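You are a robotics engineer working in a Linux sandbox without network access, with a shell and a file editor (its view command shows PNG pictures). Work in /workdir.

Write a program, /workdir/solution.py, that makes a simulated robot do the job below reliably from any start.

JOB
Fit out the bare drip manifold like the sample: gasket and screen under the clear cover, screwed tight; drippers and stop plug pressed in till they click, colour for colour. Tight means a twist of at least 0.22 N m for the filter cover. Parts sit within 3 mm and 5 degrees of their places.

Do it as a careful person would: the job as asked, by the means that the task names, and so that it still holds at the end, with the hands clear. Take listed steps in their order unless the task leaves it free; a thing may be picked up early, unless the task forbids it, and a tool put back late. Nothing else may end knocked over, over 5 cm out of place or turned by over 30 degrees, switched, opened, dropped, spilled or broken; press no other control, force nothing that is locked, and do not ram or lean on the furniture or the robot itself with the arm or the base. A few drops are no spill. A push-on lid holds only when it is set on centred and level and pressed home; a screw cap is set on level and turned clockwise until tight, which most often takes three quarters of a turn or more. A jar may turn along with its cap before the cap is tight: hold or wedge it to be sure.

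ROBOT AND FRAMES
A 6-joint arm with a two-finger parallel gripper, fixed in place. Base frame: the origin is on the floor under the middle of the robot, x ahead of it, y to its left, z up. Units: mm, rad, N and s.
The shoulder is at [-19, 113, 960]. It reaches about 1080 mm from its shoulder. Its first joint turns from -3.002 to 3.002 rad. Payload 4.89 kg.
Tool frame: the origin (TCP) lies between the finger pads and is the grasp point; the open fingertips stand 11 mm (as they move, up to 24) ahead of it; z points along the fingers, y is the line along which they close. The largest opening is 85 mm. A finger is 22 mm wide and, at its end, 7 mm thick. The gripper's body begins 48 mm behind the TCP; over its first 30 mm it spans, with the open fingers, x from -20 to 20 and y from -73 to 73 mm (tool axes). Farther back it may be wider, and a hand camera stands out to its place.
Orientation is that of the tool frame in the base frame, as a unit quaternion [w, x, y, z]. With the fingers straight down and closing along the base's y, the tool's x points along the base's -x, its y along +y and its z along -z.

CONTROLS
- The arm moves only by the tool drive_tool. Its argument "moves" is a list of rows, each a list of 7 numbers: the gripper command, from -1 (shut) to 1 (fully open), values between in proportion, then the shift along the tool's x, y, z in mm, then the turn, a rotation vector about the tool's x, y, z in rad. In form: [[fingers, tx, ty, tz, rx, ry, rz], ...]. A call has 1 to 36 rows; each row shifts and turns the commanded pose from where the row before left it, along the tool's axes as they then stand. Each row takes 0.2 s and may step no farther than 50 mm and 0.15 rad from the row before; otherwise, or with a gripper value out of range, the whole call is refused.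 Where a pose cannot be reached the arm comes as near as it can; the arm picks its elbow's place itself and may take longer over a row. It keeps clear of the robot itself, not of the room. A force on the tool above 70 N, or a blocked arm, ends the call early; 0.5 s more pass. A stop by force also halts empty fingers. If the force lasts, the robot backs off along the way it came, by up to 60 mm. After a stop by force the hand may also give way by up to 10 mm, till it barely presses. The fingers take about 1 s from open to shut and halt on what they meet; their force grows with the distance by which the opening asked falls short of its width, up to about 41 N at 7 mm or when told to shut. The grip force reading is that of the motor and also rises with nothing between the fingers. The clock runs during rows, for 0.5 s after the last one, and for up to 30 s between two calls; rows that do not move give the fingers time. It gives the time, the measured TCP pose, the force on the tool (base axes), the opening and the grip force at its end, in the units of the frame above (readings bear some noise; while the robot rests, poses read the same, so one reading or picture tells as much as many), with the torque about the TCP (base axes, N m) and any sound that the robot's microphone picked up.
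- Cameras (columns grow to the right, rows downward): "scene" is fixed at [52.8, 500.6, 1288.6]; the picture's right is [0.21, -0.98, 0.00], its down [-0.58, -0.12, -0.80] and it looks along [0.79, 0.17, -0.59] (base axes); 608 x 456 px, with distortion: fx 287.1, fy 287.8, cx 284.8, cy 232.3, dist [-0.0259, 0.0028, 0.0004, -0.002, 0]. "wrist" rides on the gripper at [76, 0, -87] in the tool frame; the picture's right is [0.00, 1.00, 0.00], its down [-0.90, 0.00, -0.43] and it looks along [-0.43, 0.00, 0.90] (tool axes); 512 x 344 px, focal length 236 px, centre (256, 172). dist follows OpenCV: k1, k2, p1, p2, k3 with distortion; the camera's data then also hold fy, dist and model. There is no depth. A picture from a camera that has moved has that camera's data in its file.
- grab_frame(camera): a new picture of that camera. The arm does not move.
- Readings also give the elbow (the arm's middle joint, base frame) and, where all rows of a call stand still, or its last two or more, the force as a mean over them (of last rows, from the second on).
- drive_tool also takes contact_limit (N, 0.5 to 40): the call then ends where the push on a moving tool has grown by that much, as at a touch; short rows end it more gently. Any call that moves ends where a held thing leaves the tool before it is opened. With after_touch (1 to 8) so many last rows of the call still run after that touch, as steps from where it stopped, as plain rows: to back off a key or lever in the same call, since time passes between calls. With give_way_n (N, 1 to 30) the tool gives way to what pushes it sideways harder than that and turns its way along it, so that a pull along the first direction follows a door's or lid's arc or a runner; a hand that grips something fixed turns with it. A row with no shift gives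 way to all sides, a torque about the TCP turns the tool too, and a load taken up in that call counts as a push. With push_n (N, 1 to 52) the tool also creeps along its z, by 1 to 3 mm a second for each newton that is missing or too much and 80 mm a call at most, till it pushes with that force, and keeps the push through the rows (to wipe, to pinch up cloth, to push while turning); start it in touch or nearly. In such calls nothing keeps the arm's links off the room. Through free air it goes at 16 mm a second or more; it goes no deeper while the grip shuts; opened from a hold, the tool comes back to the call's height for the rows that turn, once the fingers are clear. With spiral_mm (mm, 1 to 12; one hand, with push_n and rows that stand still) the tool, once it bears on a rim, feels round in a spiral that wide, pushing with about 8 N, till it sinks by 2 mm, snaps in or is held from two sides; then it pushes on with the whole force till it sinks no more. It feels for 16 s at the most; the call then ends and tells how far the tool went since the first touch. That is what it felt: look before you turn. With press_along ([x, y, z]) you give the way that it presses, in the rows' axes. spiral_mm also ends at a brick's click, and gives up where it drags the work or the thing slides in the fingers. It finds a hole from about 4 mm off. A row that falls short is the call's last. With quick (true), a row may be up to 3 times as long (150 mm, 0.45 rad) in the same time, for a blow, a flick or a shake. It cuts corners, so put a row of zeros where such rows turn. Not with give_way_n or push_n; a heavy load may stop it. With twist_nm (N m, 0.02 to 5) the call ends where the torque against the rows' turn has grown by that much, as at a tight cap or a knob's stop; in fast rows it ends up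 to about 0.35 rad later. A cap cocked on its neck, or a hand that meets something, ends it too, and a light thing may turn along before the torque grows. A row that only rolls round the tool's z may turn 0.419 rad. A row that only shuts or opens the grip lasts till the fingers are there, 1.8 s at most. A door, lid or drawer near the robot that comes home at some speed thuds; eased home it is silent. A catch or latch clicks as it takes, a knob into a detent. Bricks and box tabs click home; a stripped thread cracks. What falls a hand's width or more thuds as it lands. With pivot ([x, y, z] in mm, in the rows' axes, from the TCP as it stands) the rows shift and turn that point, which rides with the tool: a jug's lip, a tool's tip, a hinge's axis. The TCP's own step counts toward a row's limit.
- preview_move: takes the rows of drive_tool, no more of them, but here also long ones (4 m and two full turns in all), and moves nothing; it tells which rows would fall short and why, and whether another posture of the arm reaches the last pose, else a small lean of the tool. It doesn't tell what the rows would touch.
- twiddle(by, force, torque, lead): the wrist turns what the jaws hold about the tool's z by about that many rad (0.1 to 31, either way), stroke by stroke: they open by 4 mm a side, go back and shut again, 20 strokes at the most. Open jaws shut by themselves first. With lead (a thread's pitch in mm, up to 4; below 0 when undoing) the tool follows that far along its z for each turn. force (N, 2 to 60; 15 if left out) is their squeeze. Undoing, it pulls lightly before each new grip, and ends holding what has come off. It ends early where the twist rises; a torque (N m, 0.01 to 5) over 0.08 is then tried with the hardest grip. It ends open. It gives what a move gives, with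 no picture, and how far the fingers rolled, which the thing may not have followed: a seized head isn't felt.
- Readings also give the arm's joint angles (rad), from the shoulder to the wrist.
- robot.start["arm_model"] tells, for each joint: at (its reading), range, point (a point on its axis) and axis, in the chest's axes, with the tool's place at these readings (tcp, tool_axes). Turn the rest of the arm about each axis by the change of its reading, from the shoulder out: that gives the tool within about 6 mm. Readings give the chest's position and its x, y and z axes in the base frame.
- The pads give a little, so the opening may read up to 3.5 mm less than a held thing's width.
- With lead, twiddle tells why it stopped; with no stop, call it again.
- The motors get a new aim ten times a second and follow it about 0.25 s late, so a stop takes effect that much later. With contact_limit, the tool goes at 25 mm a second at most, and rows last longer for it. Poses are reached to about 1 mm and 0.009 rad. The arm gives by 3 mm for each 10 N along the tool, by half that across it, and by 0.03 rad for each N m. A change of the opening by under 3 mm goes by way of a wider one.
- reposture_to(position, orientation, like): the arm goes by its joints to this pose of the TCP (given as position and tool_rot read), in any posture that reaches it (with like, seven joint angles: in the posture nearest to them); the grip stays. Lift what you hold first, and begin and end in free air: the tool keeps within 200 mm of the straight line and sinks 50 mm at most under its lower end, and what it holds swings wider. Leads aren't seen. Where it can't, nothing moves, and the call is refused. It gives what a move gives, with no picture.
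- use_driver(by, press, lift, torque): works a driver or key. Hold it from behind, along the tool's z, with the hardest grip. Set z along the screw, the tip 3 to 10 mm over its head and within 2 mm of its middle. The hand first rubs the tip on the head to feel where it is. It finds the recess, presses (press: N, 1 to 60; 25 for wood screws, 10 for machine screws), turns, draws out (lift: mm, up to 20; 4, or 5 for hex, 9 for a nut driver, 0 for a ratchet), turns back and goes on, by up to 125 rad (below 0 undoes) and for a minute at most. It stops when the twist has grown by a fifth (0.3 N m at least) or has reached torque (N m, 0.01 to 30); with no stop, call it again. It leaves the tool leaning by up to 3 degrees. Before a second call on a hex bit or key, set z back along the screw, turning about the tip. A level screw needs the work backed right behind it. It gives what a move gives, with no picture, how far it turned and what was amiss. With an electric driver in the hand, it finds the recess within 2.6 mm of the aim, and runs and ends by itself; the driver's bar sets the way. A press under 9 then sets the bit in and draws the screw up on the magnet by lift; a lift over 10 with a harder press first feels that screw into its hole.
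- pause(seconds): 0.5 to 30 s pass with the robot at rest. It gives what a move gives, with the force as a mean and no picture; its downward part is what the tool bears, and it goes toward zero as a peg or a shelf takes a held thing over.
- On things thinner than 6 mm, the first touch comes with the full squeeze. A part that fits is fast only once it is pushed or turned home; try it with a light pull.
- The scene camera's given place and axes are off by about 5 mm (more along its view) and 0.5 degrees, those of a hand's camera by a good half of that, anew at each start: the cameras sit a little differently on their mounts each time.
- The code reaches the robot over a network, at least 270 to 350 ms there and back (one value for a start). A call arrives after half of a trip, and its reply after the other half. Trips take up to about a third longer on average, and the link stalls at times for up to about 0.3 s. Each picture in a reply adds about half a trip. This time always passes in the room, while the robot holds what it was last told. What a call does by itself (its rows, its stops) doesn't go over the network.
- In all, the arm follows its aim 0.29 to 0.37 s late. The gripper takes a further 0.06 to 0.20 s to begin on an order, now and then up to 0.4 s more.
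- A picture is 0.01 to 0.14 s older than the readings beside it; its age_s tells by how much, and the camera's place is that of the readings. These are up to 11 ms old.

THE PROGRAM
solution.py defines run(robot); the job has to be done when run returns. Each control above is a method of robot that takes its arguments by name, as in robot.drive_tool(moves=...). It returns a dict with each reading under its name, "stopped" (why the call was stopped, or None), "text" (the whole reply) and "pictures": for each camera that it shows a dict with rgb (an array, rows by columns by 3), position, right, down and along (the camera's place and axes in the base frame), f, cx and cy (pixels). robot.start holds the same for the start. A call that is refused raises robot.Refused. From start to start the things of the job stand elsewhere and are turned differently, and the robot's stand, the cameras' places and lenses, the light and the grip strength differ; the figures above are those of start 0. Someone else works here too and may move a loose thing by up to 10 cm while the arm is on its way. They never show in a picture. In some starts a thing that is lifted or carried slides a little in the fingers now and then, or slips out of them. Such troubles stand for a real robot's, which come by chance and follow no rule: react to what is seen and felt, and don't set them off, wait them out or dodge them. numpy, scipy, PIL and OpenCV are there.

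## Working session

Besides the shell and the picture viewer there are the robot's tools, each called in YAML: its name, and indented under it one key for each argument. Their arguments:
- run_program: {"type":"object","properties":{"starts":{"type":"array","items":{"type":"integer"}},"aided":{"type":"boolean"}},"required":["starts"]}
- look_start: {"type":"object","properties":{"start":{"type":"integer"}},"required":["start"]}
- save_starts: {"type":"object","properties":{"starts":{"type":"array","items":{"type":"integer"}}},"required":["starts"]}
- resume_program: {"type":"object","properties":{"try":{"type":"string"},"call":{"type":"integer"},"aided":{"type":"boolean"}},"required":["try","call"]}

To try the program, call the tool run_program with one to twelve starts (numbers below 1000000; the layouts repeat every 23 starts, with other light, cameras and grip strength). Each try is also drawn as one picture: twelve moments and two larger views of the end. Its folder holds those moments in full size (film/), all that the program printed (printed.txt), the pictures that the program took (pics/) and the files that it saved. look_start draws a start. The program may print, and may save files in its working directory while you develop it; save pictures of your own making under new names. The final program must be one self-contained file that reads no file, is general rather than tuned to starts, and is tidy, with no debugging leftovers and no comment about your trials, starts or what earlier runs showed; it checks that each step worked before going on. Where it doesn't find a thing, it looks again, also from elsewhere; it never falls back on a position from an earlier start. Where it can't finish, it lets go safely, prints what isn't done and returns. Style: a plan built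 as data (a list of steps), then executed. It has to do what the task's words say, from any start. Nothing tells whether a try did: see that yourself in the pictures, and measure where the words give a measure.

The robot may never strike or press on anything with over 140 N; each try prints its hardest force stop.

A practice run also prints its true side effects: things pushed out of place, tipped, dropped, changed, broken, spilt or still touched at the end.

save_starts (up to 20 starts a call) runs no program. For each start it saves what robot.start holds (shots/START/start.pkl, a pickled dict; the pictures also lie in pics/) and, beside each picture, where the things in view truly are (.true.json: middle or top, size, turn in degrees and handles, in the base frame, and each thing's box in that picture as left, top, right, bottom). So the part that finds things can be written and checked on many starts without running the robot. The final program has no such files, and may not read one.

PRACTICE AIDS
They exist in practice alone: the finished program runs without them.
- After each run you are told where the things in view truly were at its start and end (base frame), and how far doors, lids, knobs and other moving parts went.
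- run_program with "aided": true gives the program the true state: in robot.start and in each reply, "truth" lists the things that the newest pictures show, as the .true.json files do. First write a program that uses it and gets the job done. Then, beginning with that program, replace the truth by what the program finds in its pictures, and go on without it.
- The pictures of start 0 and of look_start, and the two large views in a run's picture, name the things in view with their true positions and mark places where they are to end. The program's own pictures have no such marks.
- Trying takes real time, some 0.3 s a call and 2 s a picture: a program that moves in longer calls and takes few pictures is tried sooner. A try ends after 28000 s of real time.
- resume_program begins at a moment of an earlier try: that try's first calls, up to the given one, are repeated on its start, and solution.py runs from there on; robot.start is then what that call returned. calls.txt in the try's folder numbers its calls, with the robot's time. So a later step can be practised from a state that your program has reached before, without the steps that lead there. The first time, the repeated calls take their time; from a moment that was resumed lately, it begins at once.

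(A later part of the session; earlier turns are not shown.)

View /workdir/v/a.png

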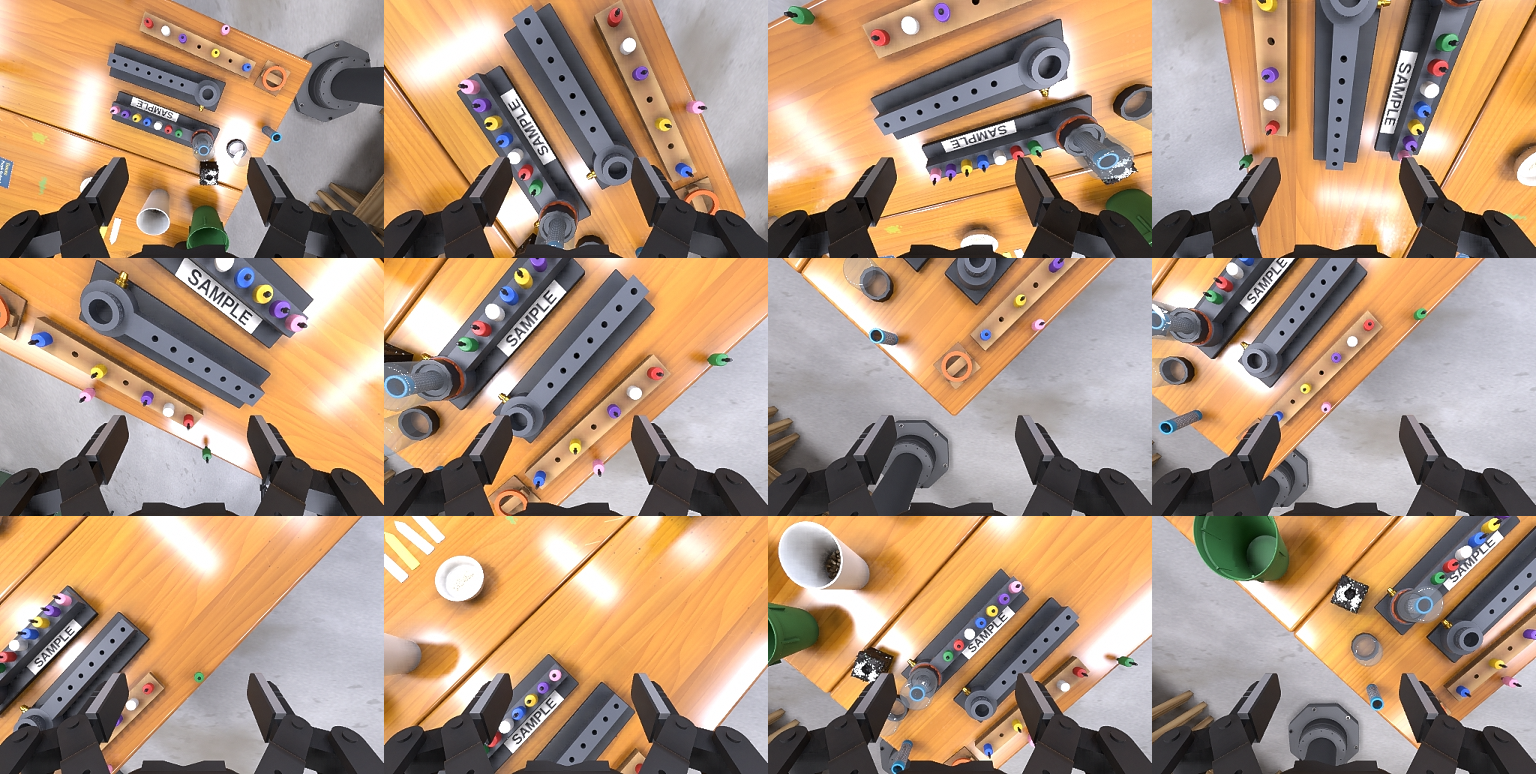

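run_program:
  starts: [23,24,25,26,27,28,29,30,31,32,33,34]
  aided: true

```text
start 23: the program ran to its end; ended at 61 s after 39 calls; force stops 0; side effects: none; picture: runs/014_start23/film.png
truly, at the start (base frame, mm): bare drip manifold middle [415.0, 662.0, 764.0], turned 93.0 degrees; gasket middle [476.0, 470.0, 754.0], turned 5.0 degrees; filter screen middle [388.0, 476.0, 769.0], turned -101.0 degrees; filter cover middle [319.0, 505.0, 770.0], turned -18.0 degrees; dripper middle [485.0, 876.0, 758.0], turned 33.0 degrees; stop plug middle [317.0, 843.0, 752.0], turned -55.0 degrees; dripper middle [497.0, 572.0, 762.0], turned 0.0 degrees; dripper middle [497.0, 644.0, 762.0], turned 0.0 degrees; dripper middle [497.0, 716.0, 762.0], turned 0.0 degrees; dripper middle [538.0, 705.0, 758.0], turned -70.0 degrees; mouldy soil block middle [230.0, 540.0, 761.0], turned 20.0 degrees; sample drip manifold middle [305.0, 680.0, 789.0], turned 90.0 degrees; plastic plant pot middle [90.0, 490.0, 785.0], turned 0.0 degrees; vermiculite cup middle [100.0, 630.0, 783.0], turned 0.0 degrees; gasket rest middle [476.0, 470.0, 746.0], turned 95.0 degrees; dripper holder middle [497.0, 680.0, 747.0], turned 90.0 degrees
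truly, at the end (base frame, mm): bare drip manifold middle [415.0, 662.0, 764.0], turned 93.0 degrees; gasket middle [476.0, 470.0, 754.0], turned 5.0 degrees; filter screen middle [388.0, 476.0, 769.0], turned -101.0 degrees; filter cover middle [319.0, 505.0, 770.0], turned -18.0 degrees; dripper middle [497.0, 572.0, 762.0], turned 0.0 degrees; dripper middle [538.0, 705.0, 758.0], turned -70.0 degrees; mouldy soil block middle [230.0, 540.0, 761.0], turned 20.0 degrees; plastic plant pot middle [90.0, 490.0, 785.0], turned 0.0 degrees; gasket rest middle [476.0, 470.0, 746.0], turned 95.0 degrees; vermiculite cup middle [100.0, 630.0, 783.0], turned 0.0 degrees; sample drip manifold middle [305.0, 680.0, 789.0], turned 90.0 degrees; plastic plant pot middle [-50.0, 500.0, 785.0], turned 0.0 degrees; dripper holder middle [497.0, 680.0, 747.0], turned 90.0 degrees
found 1 Frame(origin=array([427.26253289, 576.66715864, 741.71086542]), yaw=np.float64(1.623196753171012))
mount [ 3.1867e+00 -4.0930e-01  2.1662e+00  5.0000e-04  6.3000e-03 -5.4000e-03] Frame(origin=array([425.5091167 , 572.51833705, 739.39561371]), yaw=np.float64(1.6308938336018641))
59.9

start 24: the program ran to its end; ended at 78 s after 45 calls; force stops 0; side effects: none; picture: runs/014_start24/film.png
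truly, at the start (base frame, mm): bare drip manifold middle [293.0, 770.0, 764.0], turned 48.0 degrees; gasket middle [183.0, 568.0, 754.0], turned -47.0 degrees; filter screen middle [114.0, 615.0, 769.0], turned 12.0 degrees; filter cover middle [63.0, 660.0, 770.0], turned -101.0 degrees; dripper middle [337.0, 695.0, 762.0], turned -45.0 degrees; dripper middle [453.0, 910.0, 758.0], turned 147.0 degrees; stop plug middle [388.0, 746.0, 756.0], turned -45.0 degrees; dripper middle [357.0, 655.0, 758.0], turned -86.0 degrees; dripper middle [312.0, 670.0, 762.0], turned -45.0 degrees; dripper middle [363.0, 721.0, 762.0], turned -45.0 degrees; dripper middle [255.0, 557.0, 758.0], turned -73.0 degrees; plastic plant pot middle [-85.0, 849.0, 785.0], turned -45.0 degrees
truly, at the end (base frame, mm): bare drip manifold middle [293.0, 770.0, 764.0], turned 48.0 degrees; gasket middle [183.0, 568.0, 754.0], turned -47.0 degrees; filter screen middle [114.0, 615.0, 769.0], turned 12.0 degrees; filter cover middle [63.0, 660.0, 770.0], turned -101.0 degrees; dripper middle [337.0, 695.0, 762.0], turned -45.0 degrees; dripper middle [453.0, 910.0, 758.0], turned 147.0 degrees; stop plug middle [388.0, 746.0, 756.0], turned -45.0 degrees; dripper middle [357.0, 655.0, 758.0], turned -86.0 degrees; dripper middle [312.0, 670.0, 762.0], turned -45.0 degrees; dripper middle [363.0, 721.0, 762.0], turned -45.0 degrees; dripper middle [255.0, 557.0, 758.0], turned -73.0 degrees; mouldy soil block middle [49.0, 785.0, 761.0], turned -25.0 degrees; sample drip manifold middle [202.0, 831.0, 789.0], turned 45.0 degrees; plastic plant pot middle [-85.0, 849.0, 785.0], turned -45.0 degrees; gasket rest middle [183.0, 568.0, 746.0], turned 43.0 degrees; vermiculite cup middle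 [21.0, 940.0, 783.0], turned -45.0 degrees
found 3 Frame(origin=array([231.75536092, 702.77158668, 733.07147478]), yaw=np.float64(0.8287712896190855))
mount [ 1.4600e-02  6.7960e-01 -6.9445e+00  4.9000e-03 -1.2000e-03 -6.0000e-03] Frame(origin=array([233.97417243, 702.32277688, 739.6855559 ]), yaw=np.float64(0.8349920352195374))
77.4

start 25: the program ran to its end; ended at 63 s after 39 calls; force stops 0; side effects: none; picture: runs/014_start25/film.png
truly, at the start (base frame, mm): bare drip manifold middle [140.0, 825.0, 764.0], turned 46.0 degrees; gasket middle [45.0, 652.0, 754.0], turned -41.0 degrees; filter screen middle [12.0, 725.0, 769.0], turned 167.0 degrees; filter cover middle [-25.0, 759.0, 770.0], turned -45.0 degrees; dripper middle [209.0, 721.0, 758.0], turned 134.0 degrees; dripper middle [302.0, 982.0, 758.0], turned -99.0 degrees; stop plug middle [247.0, 817.0, 756.0], turned -45.0 degrees; dripper middle [-55.0, 799.0, 758.0], turned -25.0 degrees; dripper middle [308.0, 924.0, 758.0], turned -94.0 degrees; dripper middle [256.0, 767.0, 758.0], turned 116.0 degrees; dripper middle [120.0, 634.0, 758.0], turned -42.0 degrees; gasket rest middle [45.0, 652.0, 746.0], turned 49.0 degrees
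truly, at the end (base frame, mm): bare drip manifold middle [140.0, 825.0, 764.0], turned 46.0 degrees; gasket middle [45.0, 652.0, 754.0], turned -41.0 degrees; filter screen middle [12.0, 725.0, 769.0], turned 167.0 degrees; filter cover middle [-25.0, 759.0, 770.0], turned -45.0 degrees; dripper middle [209.0, 721.0, 758.0], turned 134.0 degrees; dripper middle [302.0, 982.0, 758.0], turned -99.0 degrees; stop plug middle [247.0, 817.0, 756.0], turned -45.0 degrees; dripper middle [-55.0, 799.0, 758.0], turned -25.0 degrees; dripper middle [308.0, 924.0, 758.0], turned -94.0 degrees; dripper middle [256.0, 767.0, 758.0], turned 116.0 degrees; dripper middle [120.0, 634.0, 758.0], turned -42.0 degrees; mouldy soil block middle [-92.0, 856.0, 761.0], turned -25.0 degrees; gasket rest middle [45.0, 652.0, 746.0], turned 49.0 degrees; sample drip manifold middle [60.0, 902.0, 789.0], turned 45.0 degrees; plastic plant pot middle [-226.0, 919.0, 785.0], turned -45.0 degrees; vermiculite cup middle [-120.0, 1011.0, 783.0], turned -45.0 degrees
found 1 Frame(origin=array([ 79.86176837, 755.07149063, 738.2905278 ]), yaw=np.float64(0.8103975329095475))
mount [-2.2700e-01 -5.4810e-01 -1.8479e+00 -5.0000e-04 -3.1000e-03  8.0000e-04] Frame(origin=array([ 79.4358522 , 756.59885923, 739.46124306]), yaw=np.float64(0.8093817805528404))
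62.5

start 26: the program ran to its end; ended at 64 s after 39 calls; force stops 0; side effects: none; picture: runs/014_start26/film.png
truly, at the start (base frame, mm): bare drip manifold middle [319.0, 797.0, 764.0], turned 48.0 degrees; gasket middle [229.0, 604.0, 754.0], turned -56.0 degrees; filter screen middle [47.0, 771.0, 769.0], turned -83.0 degrees; filter cover middle [110.0, 702.0, 770.0], turned -178.0 degrees; dripper middle [373.0, 727.0, 762.0], turned -47.0 degrees; dripper middle [520.0, 851.0, 758.0], turned -30.0 degrees; stop plug middle [425.0, 776.0, 756.0], turned -47.0 degrees; dripper middle [293.0, 653.0, 762.0], turned -47.0 degrees; dripper middle [392.0, 946.0, 758.0], turned -113.0 degrees; dripper middle [197.0, 697.0, 758.0], turned 84.0 degrees; dripper middle [320.0, 678.0, 762.0], turned -47.0 degrees
truly, at the end (base frame, mm): bare drip manifold middle [319.0, 797.0, 764.0], turned 48.0 degrees; gasket middle [229.0, 604.0, 754.0], turned -56.0 degrees; filter screen middle [47.0, 771.0, 769.0], turned -83.0 degrees; filter cover middle [110.0, 702.0, 770.0], turned -178.0 degrees; dripper middle [373.0, 727.0, 762.0], turned -47.0 degrees; dripper middle [520.0, 851.0, 758.0], turned -30.0 degrees; stop plug middle [425.0, 776.0, 756.0], turned -47.0 degrees; dripper middle [293.0, 653.0, 762.0], turned -47.0 degrees; dripper middle [392.0, 946.0, 758.0], turned -113.0 degrees; dripper middle [197.0, 697.0, 758.0], turned 84.0 degrees; dripper middle [320.0, 678.0, 762.0], turned -47.0 degrees; mouldy soil block middle [85.0, 820.0, 761.0], turned -25.0 degrees; plastic plant pot middle [-49.0, 884.0, 785.0], turned -45.0 degrees; sample drip manifold middle [237.0, 866.0, 789.0], turned 45.0 degrees; gasket rest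 middle [229.0, 604.0, 746.0], turned 34.0 degrees; vermiculite cup middle [57.0, 976.0, 783.0], turned -45.0 degrees
found 1 Frame(origin=array([260.45037946, 724.76782557, 741.18518757]), yaw=np.float64(0.8331740860802109))
mount [-2.2646e+00 -1.1724e+00  9.2610e-01  1.4000e-03  3.6000e-03 -1.0900e-02] Frame(origin=array([262.2874385 , 726.16044806, 739.44912222]), yaw=np.float64(0.8454015764368361))
63.7

start 27: the program ran to its end; ended at 85 s after 51 calls; force stops 0; side effects: none; picture: runs/014_start27/film.png
truly, at the start (base frame, mm): bare drip manifold middle [609.0, 570.0, 764.0], turned -48.0 degrees; gasket middle [452.0, 687.0, 754.0], turned -142.0 degrees; filter screen middle [492.0, 746.0, 769.0], turned -164.0 degrees; filter cover middle [547.0, 789.0, 770.0], turned -20.0 degrees; stop plug middle [605.0, 460.0, 756.0], turned -135.0 degrees; dripper middle [477.0, 588.0, 762.0], turned -135.0 degrees; dripper middle [486.0, 518.0, 758.0], turned 114.0 degrees; dripper middle [669.0, 394.0, 758.0], turned -156.0 degrees; dripper middle [424.0, 601.0, 758.0], turned -7.0 degrees; gasket rest middle [452.0, 687.0, 746.0], turned -52.0 degrees; dripper holder middle [554.0, 511.0, 747.0], turned -45.0 degrees
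truly, at the end (base frame, mm): bare drip manifold middle [609.0, 570.0, 764.0], turned -48.0 degrees; gasket middle [452.0, 687.0, 754.0], turned -142.0 degrees; filter screen middle [492.0, 746.0, 769.0], turned -164.0 degrees; filter cover middle [547.0, 789.0, 770.0], turned -20.0 degrees; dripper middle [477.0, 588.0, 762.0], turned -135.0 degrees; dripper middle [424.0, 601.0, 758.0], turned -7.0 degrees; mouldy soil block middle [643.0, 799.0, 761.0], turned -115.0 degrees; sample drip manifold middle [689.0, 647.0, 789.0], turned -45.0 degrees; plastic plant pot middle [707.0, 933.0, 785.0], turned -135.0 degrees; vermiculite cup middle [799.0, 827.0, 783.0], turned -135.0 degrees; gasket rest middle [452.0, 687.0, 746.0], turned -52.0 degrees; dripper holder middle [554.0, 511.0, 747.0], turned -45.0 degrees; plastic plant pot middle [813.0, 1025.0, 785.0], turned -135.0 degrees; seed dish middle [926.0, 728.0, 753.0], turned -135.0 degrees; plant label middle [972.0, 878.0, 741.0], turned -132.0 degrees
found 5 Frame(origin=array([548.67718904, 642.03260999, 737.70220881]), yaw=np.float64(-0.838673619014409))
mount [ 5.9987e+00  6.6100e-01 -1.8441e+00  2.3000e-03  0.0000e+00  1.5900e-02] Frame(origin=array([547.1473405 , 636.2534233 , 739.81650232]), yaw=np.float64(-0.8551843705124784))
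84.3

start 28: the program ran to its end; ended at 62 s after 39 calls; force stops 0; side effects: none; picture: runs/014_start28/film.png
truly, at the start (base frame, mm): bare drip manifold middle [210.0, 828.0, 764.0], turned 41.0 degrees; gasket middle [114.0, 644.0, 754.0], turned -48.0 degrees; filter screen middle [142.0, 586.0, 769.0], turned -2.0 degrees; filter cover middle [-6.0, 746.0, 770.0], turned -63.0 degrees; dripper middle [267.0, 766.0, 762.0], turned -45.0 degrees; dripper middle [391.0, 871.0, 758.0], turned -155.0 degrees; stop plug middle [324.0, 932.0, 752.0], turned 179.0 degrees; dripper middle [83.0, 734.0, 758.0], turned -65.0 degrees; dripper middle [241.0, 740.0, 762.0], turned -45.0 degrees; dripper middle [202.0, 643.0, 758.0], turned 151.0 degrees; dripper middle [216.0, 715.0, 762.0], turned -45.0 degrees; plastic plant pot middle [-156.0, 919.0, 785.0], turned -45.0 degrees
truly, at the end (base frame, mm): bare drip manifold middle [210.0, 828.0, 764.0], turned 41.0 degrees; gasket middle [114.0, 644.0, 754.0], turned -48.0 degrees; filter cover middle [-6.0, 746.0, 770.0], turned -63.0 degrees; dripper middle [267.0, 766.0, 762.0], turned -45.0 degrees; dripper middle [391.0, 871.0, 758.0], turned -155.0 degrees; stop plug middle [324.0, 932.0, 752.0], turned 179.0 degrees; dripper middle [83.0, 734.0, 758.0], turned -65.0 degrees; dripper middle [241.0, 740.0, 762.0], turned -45.0 degrees; dripper middle [202.0, 643.0, 758.0], turned 151.0 degrees; dripper middle [216.0, 715.0, 762.0], turned -45.0 degrees; mouldy soil block middle [-21.0, 856.0, 761.0], turned -25.0 degrees; plastic plant pot middle [-156.0, 919.0, 785.0], turned -45.0 degrees; sample drip manifold middle [131.0, 902.0, 789.0], turned 45.0 degrees; gasket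 rest middle [114.0, 644.0, 746.0], turned 42.0 degrees; vermiculite cup middle [-49.0, 1011.0, 783.0], turned -45.0 degrees; dripper holder middle [267.0, 766.0, 747.0], turned 45.0 degrees
found 1 Frame(origin=array([139.76653272, 764.88055743, 730.66931087]), yaw=np.float64(0.7096417817504389))
mount [ 2.5530e-01 -7.1920e-01 -9.3685e+00  8.7000e-03 -1.0000e-03  2.0000e-03] Frame(origin=array([144.87142823, 765.20479046, 739.60049588]), yaw=np.float64(0.7081397662379728))
60.9

start 29: the program ran to its end; ended at 58 s after 39 calls; force stops 0; side effects: none; picture: runs/014_start29/film.png
truly, at the start (base frame, mm): bare drip manifold middle [432.0, 530.0, 764.0], turned 0.0 degrees; gasket middle [241.0, 453.0, 754.0], turned -91.0 degrees; filter screen middle [206.0, 760.0, 769.0], turned -136.0 degrees; filter cover middle [219.0, 620.0, 770.0], turned 60.0 degrees; dripper middle [277.0, 601.0, 758.0], turned -172.0 degrees; dripper middle [601.0, 441.0, 758.0], turned 53.0 degrees; stop plug middle [502.0, 453.0, 756.0], turned -90.0 degrees; dripper middle [322.0, 453.0, 762.0], turned -90.0 degrees; dripper middle [607.0, 558.0, 758.0], turned 119.0 degrees; dripper middle [351.0, 411.0, 758.0], turned -3.0 degrees; dripper middle [274.0, 555.0, 758.0], turned -167.0 degrees; mouldy soil block middle [290.0, 720.0, 761.0], turned -70.0 degrees; plastic plant pot middle [240.0, 860.0, 785.0], turned -90.0 degrees; gasket rest middle [241.0, 453.0, 746.0], turned -1.0 degrees
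truly, at the end (base frame, mm): bare drip manifold middle [432.0, 530.0, 764.0], turned 0.0 degrees; gasket middle [241.0, 453.0, 754.0], turned -91.0 degrees; filter screen middle [206.0, 760.0, 769.0], turned -136.0 degrees; filter cover middle [219.0, 620.0, 770.0], turned 60.0 degrees; dripper middle [277.0, 601.0, 758.0], turned -172.0 degrees; dripper middle [601.0, 441.0, 758.0], turned 53.0 degrees; stop plug middle [502.0, 453.0, 756.0], turned -90.0 degrees; dripper middle [322.0, 453.0, 762.0], turned -90.0 degrees; dripper middle [607.0, 558.0, 758.0], turned 119.0 degrees; dripper middle [351.0, 411.0, 758.0], turned -3.0 degrees; dripper middle [274.0, 555.0, 758.0], turned -167.0 degrees; mouldy soil block middle [290.0, 720.0, 761.0], turned -70.0 degrees; sample drip manifold middle [430.0, 645.0, 789.0], turned 0.0 degrees; plastic plant pot middle [240.0, 860.0, 785.0], turned -90.0 degrees; vermiculite cup middle [380.0, 850.0, 783.0], turned -90.0 degrees; gasket rest middle [241.0, 453.0, 746.0], turned -1.0 degrees
found 1 Frame(origin=array([340.52544034, 527.33982905, 740.60017016]), yaw=np.float64(-0.004844094539997214))
mount [ 1.0431e+00 -3.1180e-01  8.5370e-01  5.2000e-03  3.0000e-04  4.2000e-03] Frame(origin=array([341.23401536, 525.55583959, 739.33003607]), yaw=np.float64(-0.007079067417141335))
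57.1

start 30: the program ran to its end; ended at 59 s after 39 calls; force stops 0; side effects: none; picture: runs/014_start30/film.png
truly, at the start (base frame, mm): bare drip manifold middle [535.0, 537.0, 764.0], turned -2.0 degrees; gasket middle [353.0, 461.0, 754.0], turned -81.0 degrees; filter screen middle [330.0, 537.0, 769.0], turned 115.0 degrees; filter cover middle [336.0, 632.0, 770.0], turned -107.0 degrees; dripper middle [760.0, 459.0, 758.0], turned 69.0 degrees; dripper middle [638.0, 453.0, 762.0], turned -90.0 degrees; stop plug middle [732.0, 535.0, 752.0], turned 14.0 degrees; dripper middle [430.0, 412.0, 758.0], turned 119.0 degrees; dripper middle [379.0, 561.0, 758.0], turned 71.0 degrees; dripper middle [693.0, 512.0, 758.0], turned -179.0 degrees; dripper middle [458.0, 453.0, 762.0], turned -90.0 degrees; gasket rest middle [353.0, 461.0, 746.0], turned 9.0 degrees; mouldy soil block middle [390.0, 720.0, 761.0], turned -70.0 degrees; dripper holder middle [530.0, 453.0, 747.0], turned 0.0 degrees; sample drip manifold middle [530.0, 645.0, 789.0], turned 0.0 degrees; plastic plant pot middle [340.0, 860.0, 785.0], turned -90.0 degrees
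truly, at the end (base frame, mm): bare drip manifold middle [535.0, 537.0, 764.0], turned -2.0 degrees; gasket middle [353.0, 461.0, 754.0], turned -81.0 degrees; filter screen middle [330.0, 537.0, 769.0], turned 115.0 degrees; filter cover middle [336.0, 632.0, 770.0], turned -107.0 degrees; dripper middle [430.0, 412.0, 758.0], turned 119.0 degrees; dripper middle [379.0, 561.0, 758.0], turned 71.0 degrees; dripper middle [693.0, 512.0, 758.0], turned -179.0 degrees; dripper middle [458.0, 453.0, 762.0], turned -90.0 degrees; mouldy soil block middle [390.0, 720.0, 761.0], turned -70.0 degrees; sample drip manifold middle [530.0, 645.0, 789.0], turned 0.0 degrees; plastic plant pot middle [340.0, 860.0, 785.0], turned -90.0 degrees; vermiculite cup middle [480.0, 850.0, 783.0], turned -90.0 degrees; gasket rest middle [353.0, 461.0, 746.0], turned 9.0 degrees; dripper holder middle [530.0, 453.0, 747.0], turned 0.0 degrees; plastic plant pot middle [350.0, 1000.0, 785.0], turned -90.0 degrees; seed dish middle [640.0, 870.0, 753.0], turned -90.0 degrees
found 1 Frame(origin=array([445.46953726, 540.75698584, 734.38785827]), yaw=np.float64(-0.037933273970346924))
mount [ 1.5483e+00  2.6373e+00 -4.6958e+00  8.1000e-03  4.0000e-04 -2.0000e-03] Frame(origin=array([444.21753388, 538.5906623 , 739.57048117]), yaw=np.float64(-0.036626301893071825))
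58.8

start 31: the program ran to its end; ended at 65 s after 39 calls; force stops 0; side effects: none; picture: runs/014_start31/film.png
truly, at the start (base frame, mm): bare drip manifold middle [310.0, 722.0, 764.0], turned 45.0 degrees; gasket middle [225.0, 536.0, 754.0], turned -45.0 degrees; filter screen middle [161.0, 614.0, 769.0], turned 29.0 degrees; filter cover middle [46.0, 686.0, 770.0], turned 146.0 degrees; dripper middle [354.0, 651.0, 762.0], turned -44.0 degrees; dripper middle [429.0, 728.0, 762.0], turned -44.0 degrees; stop plug middle [429.0, 911.0, 752.0], turned 100.0 degrees; dripper middle [279.0, 573.0, 762.0], turned -44.0 degrees; dripper middle [371.0, 599.0, 758.0], turned -38.0 degrees; dripper middle [462.0, 763.0, 758.0], turned -99.0 degrees; dripper middle [307.0, 536.0, 758.0], turned -32.0 degrees; gasket rest middle [225.0, 536.0, 746.0], turned 45.0 degrees; dripper holder middle [354.0, 651.0, 747.0], turned 46.0 degrees
truly, at the end (base frame, mm): bare drip manifold middle [310.0, 722.0, 764.0], turned 45.0 degrees; gasket middle [225.0, 536.0, 754.0], turned -45.0 degrees; filter screen middle [161.0, 614.0, 769.0], turned 29.0 degrees; filter cover middle [46.0, 686.0, 770.0], turned 146.0 degrees; dripper middle [354.0, 651.0, 762.0], turned -44.0 degrees; dripper middle [429.0, 728.0, 762.0], turned -44.0 degrees; dripper middle [371.0, 599.0, 758.0], turned -38.0 degrees; dripper middle [462.0, 763.0, 758.0], turned -99.0 degrees; mouldy soil block middle [85.0, 750.0, 761.0], turned -25.0 degrees; plastic plant pot middle [-50.0, 813.0, 785.0], turned -45.0 degrees; sample drip manifold middle [237.0, 796.0, 789.0], turned 45.0 degrees; gasket rest middle [225.0, 536.0, 746.0], turned 45.0 degrees; vermiculite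 cup middle [56.0, 905.0, 783.0], turned -45.0 degrees; dripper holder middle [354.0, 651.0, 747.0], turned 46.0 degrees
found 1 Frame(origin=array([251.48286325, 654.38285043, 742.63030799]), yaw=np.float64(0.7840498855454413))
mount [ 1.2601  3.3354  3.371   0.006  -0.0053 -0.    ] Frame(origin=array([249.30193545, 655.24916534, 739.50945059]), yaw=np.float64(0.7839753350662733))
64.2

start 32: the program ran to its end; ended at 61 s after 39 calls; force stops 0; side effects: none; picture: runs/014_start32/film.png
truly, at the start (base frame, mm): bare drip manifold middle [689.0, 507.0, 764.0], turned -47.0 degrees; gasket middle [490.0, 579.0, 754.0], turned -141.0 degrees; filter screen middle [522.0, 642.0, 769.0], turned 155.0 degrees; filter cover middle [617.0, 743.0, 770.0], turned -138.0 degrees; dripper middle [636.0, 408.0, 762.0], turned -138.0 degrees; dripper middle [806.0, 315.0, 758.0], turned -10.0 degrees; stop plug middle [857.0, 283.0, 752.0], turned -21.0 degrees; dripper middle [563.0, 488.0, 762.0], turned -138.0 degrees; dripper middle [756.0, 311.0, 758.0], turned 22.0 degrees; dripper middle [638.0, 669.0, 758.0], turned -86.0 degrees; dripper middle [571.0, 604.0, 758.0], turned 94.0 degrees; gasket rest middle [490.0, 579.0, 746.0], turned -51.0 degrees; dripper holder middle [636.0, 408.0, 747.0], turned -48.0 degrees
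truly, at the end (base frame, mm): bare drip manifold middle [689.0, 507.0, 764.0], turned -47.0 degrees; gasket middle [490.0, 579.0, 754.0], turned -141.0 degrees; filter screen middle [522.0, 642.0, 769.0], turned 155.0 degrees; filter cover middle [617.0, 743.0, 770.0], turned -138.0 degrees; dripper middle [636.0, 408.0, 762.0], turned -138.0 degrees; dripper middle [806.0, 315.0, 758.0], turned -10.0 degrees; stop plug middle [857.0, 283.0, 752.0], turned -21.0 degrees; dripper middle [563.0, 488.0, 762.0], turned -138.0 degrees; dripper middle [756.0, 311.0, 758.0], turned 22.0 degrees; dripper middle [638.0, 669.0, 758.0], turned -86.0 degrees; dripper middle [571.0, 604.0, 758.0], turned 94.0 degrees; mouldy soil block middle [714.0, 728.0, 761.0], turned -115.0 degrees; sample drip manifold middle [760.0, 576.0, 789.0], turned -45.0 degrees; plastic plant pot middle [778.0, 863.0, 785.0], turned -135.0 degrees; vermiculite cup middle [870.0, 757.0, 783.0], turned -135.0 degrees; gasket rest middle [490.0, 579.0, 746.0], turned -51.0 degrees
found 1 Frame(origin=array([620.88823764, 566.79304459, 735.52676099]), yaw=np.float64(-0.8102841524248207))
mount [-2.3828  0.0713 -4.2404  0.005  -0.0068  0.0095] Frame(origin=array([624.193681  , 570.85987883, 739.3658618 ]), yaw=np.float64(-0.8208009577868262))
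60.5

start 33: the program ran to its end; ended at 60 s after 39 calls; force stops 0; side effects: none; picture: runs/014_start33/film.png
truly, at the start (base frame, mm): bare drip manifold middle [239.0, 793.0, 764.0], turned 45.0 degrees; gasket middle [147.0, 591.0, 754.0], turned -40.0 degrees; filter screen middle [39.0, 760.0, 769.0], turned 62.0 degrees; filter cover middle [80.0, 646.0, 770.0], turned 114.0 degrees; dripper middle [117.0, 699.0, 758.0], turned -164.0 degrees; dripper middle [340.0, 929.0, 758.0], turned -1.0 degrees; stop plug middle [345.0, 779.0, 756.0], turned -38.0 degrees; dripper middle [233.0, 638.0, 762.0], turned -38.0 degrees; dripper middle [278.0, 694.0, 762.0], turned -38.0 degrees; dripper middle [488.0, 886.0, 758.0], turned -9.0 degrees; dripper middle [75.0, 738.0, 758.0], turned 67.0 degrees
truly, at the end (base frame, mm): bare drip manifold middle [239.0, 793.0, 764.0], turned 45.0 degrees; gasket middle [147.0, 591.0, 754.0], turned -40.0 degrees; filter screen middle [39.0, 760.0, 769.0], turned 62.0 degrees; filter cover middle [80.0, 646.0, 770.0], turned 114.0 degrees; dripper middle [117.0, 699.0, 758.0], turned -164.0 degrees; dripper middle [340.0, 929.0, 758.0], turned -1.0 degrees; stop plug middle [345.0, 779.0, 756.0], turned -38.0 degrees; dripper middle [233.0, 638.0, 762.0], turned -38.0 degrees; dripper middle [278.0, 694.0, 762.0], turned -38.0 degrees; dripper middle [488.0, 886.0, 758.0], turned -9.0 degrees; dripper middle [75.0, 738.0, 758.0], turned 67.0 degrees; mouldy soil block middle [14.0, 820.0, 761.0], turned -25.0 degrees; plastic plant pot middle [-121.0, 884.0, 785.0], turned -45.0 degrees; sample drip manifold middle [166.0, 866.0, 789.0], turned 45.0 degrees; gasket rest middle [147.0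, 591.0, 746.0], turned 50.0 degrees; vermiculite cup middle [-15.0, 976.0, 783.0], turned -45.0 degrees
found 1 Frame(origin=array([180.18896472, 725.83329966, 741.25201631]), yaw=np.float64(0.7923434420611425))
mount [-0.3029  0.4863  1.4839 -0.0018  0.0035 -0.0084] Frame(origin=array([178.83904584, 724.88461582, 739.39356227]), yaw=np.float64(0.8023622749891193))
59.7

start 34: the program ran to its end; ended at 61 s after 39 calls; force stops 0; side effects: none; picture: runs/014_start34/film.png
truly, at the start (base frame, mm): bare drip manifold middle [158.0, 837.0, 764.0], turned 45.0 degrees; gasket middle [39.0, 621.0, 754.0], turned -46.0 degrees; filter screen middle [139.0, 649.0, 769.0], turned -60.0 degrees; filter cover middle [-94.0, 743.0, 770.0], turned -45.0 degrees; dripper middle [229.0, 741.0, 758.0], turned -49.0 degrees; dripper middle [316.0, 858.0, 758.0], turned 136.0 degrees; stop plug middle [246.0, 817.0, 756.0], turned -45.0 degrees; dripper middle [119.0, 689.0, 762.0], turned -45.0 degrees; dripper middle [75.0, 671.0, 758.0], turned -51.0 degrees; dripper middle [221.0, 791.0, 762.0], turned -45.0 degrees; dripper middle [145.0, 715.0, 762.0], turned -45.0 degrees; gasket rest middle [39.0, 621.0, 746.0], turned 44.0 degrees; dripper holder middle [196.0, 766.0, 747.0], turned 45.0 degrees; sample drip manifold middle [60.0, 902.0, 789.0], turned 45.0 degrees; mouldy soil block middle [-92.0, 856.0, 761.0], turned -25.0 degrees
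truly, at the end (base frame, mm): bare drip manifold middle [158.0, 837.0, 764.0], turned 45.0 degrees; gasket middle [39.0, 621.0, 754.0], turned -46.0 degrees; filter screen middle [139.0, 649.0, 769.0], turned -60.0 degrees; filter cover middle [-94.0, 743.0, 770.0], turned -45.0 degrees; stop plug middle [246.0, 817.0, 756.0], turned -45.0 degrees; dripper middle [119.0, 689.0, 762.0], turned -45.0 degrees; dripper middle [75.0, 671.0, 758.0], turned -51.0 degrees; dripper middle [221.0, 791.0, 762.0], turned -45.0 degrees; mouldy soil block middle [-92.0, 856.0, 761.0], turned -25.0 degrees; sample drip manifold middle [60.0, 902.0, 789.0], turned 45.0 degrees; plastic plant pot middle [-227.0, 919.0, 785.0], turned -45.0 degrees; gasket rest middle [39.0, 621.0, 746.0], turned 44.0 degrees; vermiculite cup middle [-121.0, 1011.0, 783.0], turned -45.0 degrees; dripper holder middle [196.0, 766.0, 747.0], turned 45.0 degrees; plastic plant pot middle [-319.0, 1025.0, 785.0], turned -45.0 degrees; seed dish middle [-22.0, 1138.0, 753.0], turned -45.0 degrees
found 1 Frame(origin=array([ 99.00084256, 769.61271039, 738.99862577]), yaw=np.float64(0.7956081775788427))
mount [-2.2793e+00  6.4010e-01 -6.9510e-01  7.0000e-04 -5.0000e-04 -3.8000e-03] Frame(origin=array([ 97.06758086, 771.95826979, 739.28422727]), yaw=np.float64(0.8008616622530137))
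60.2
```

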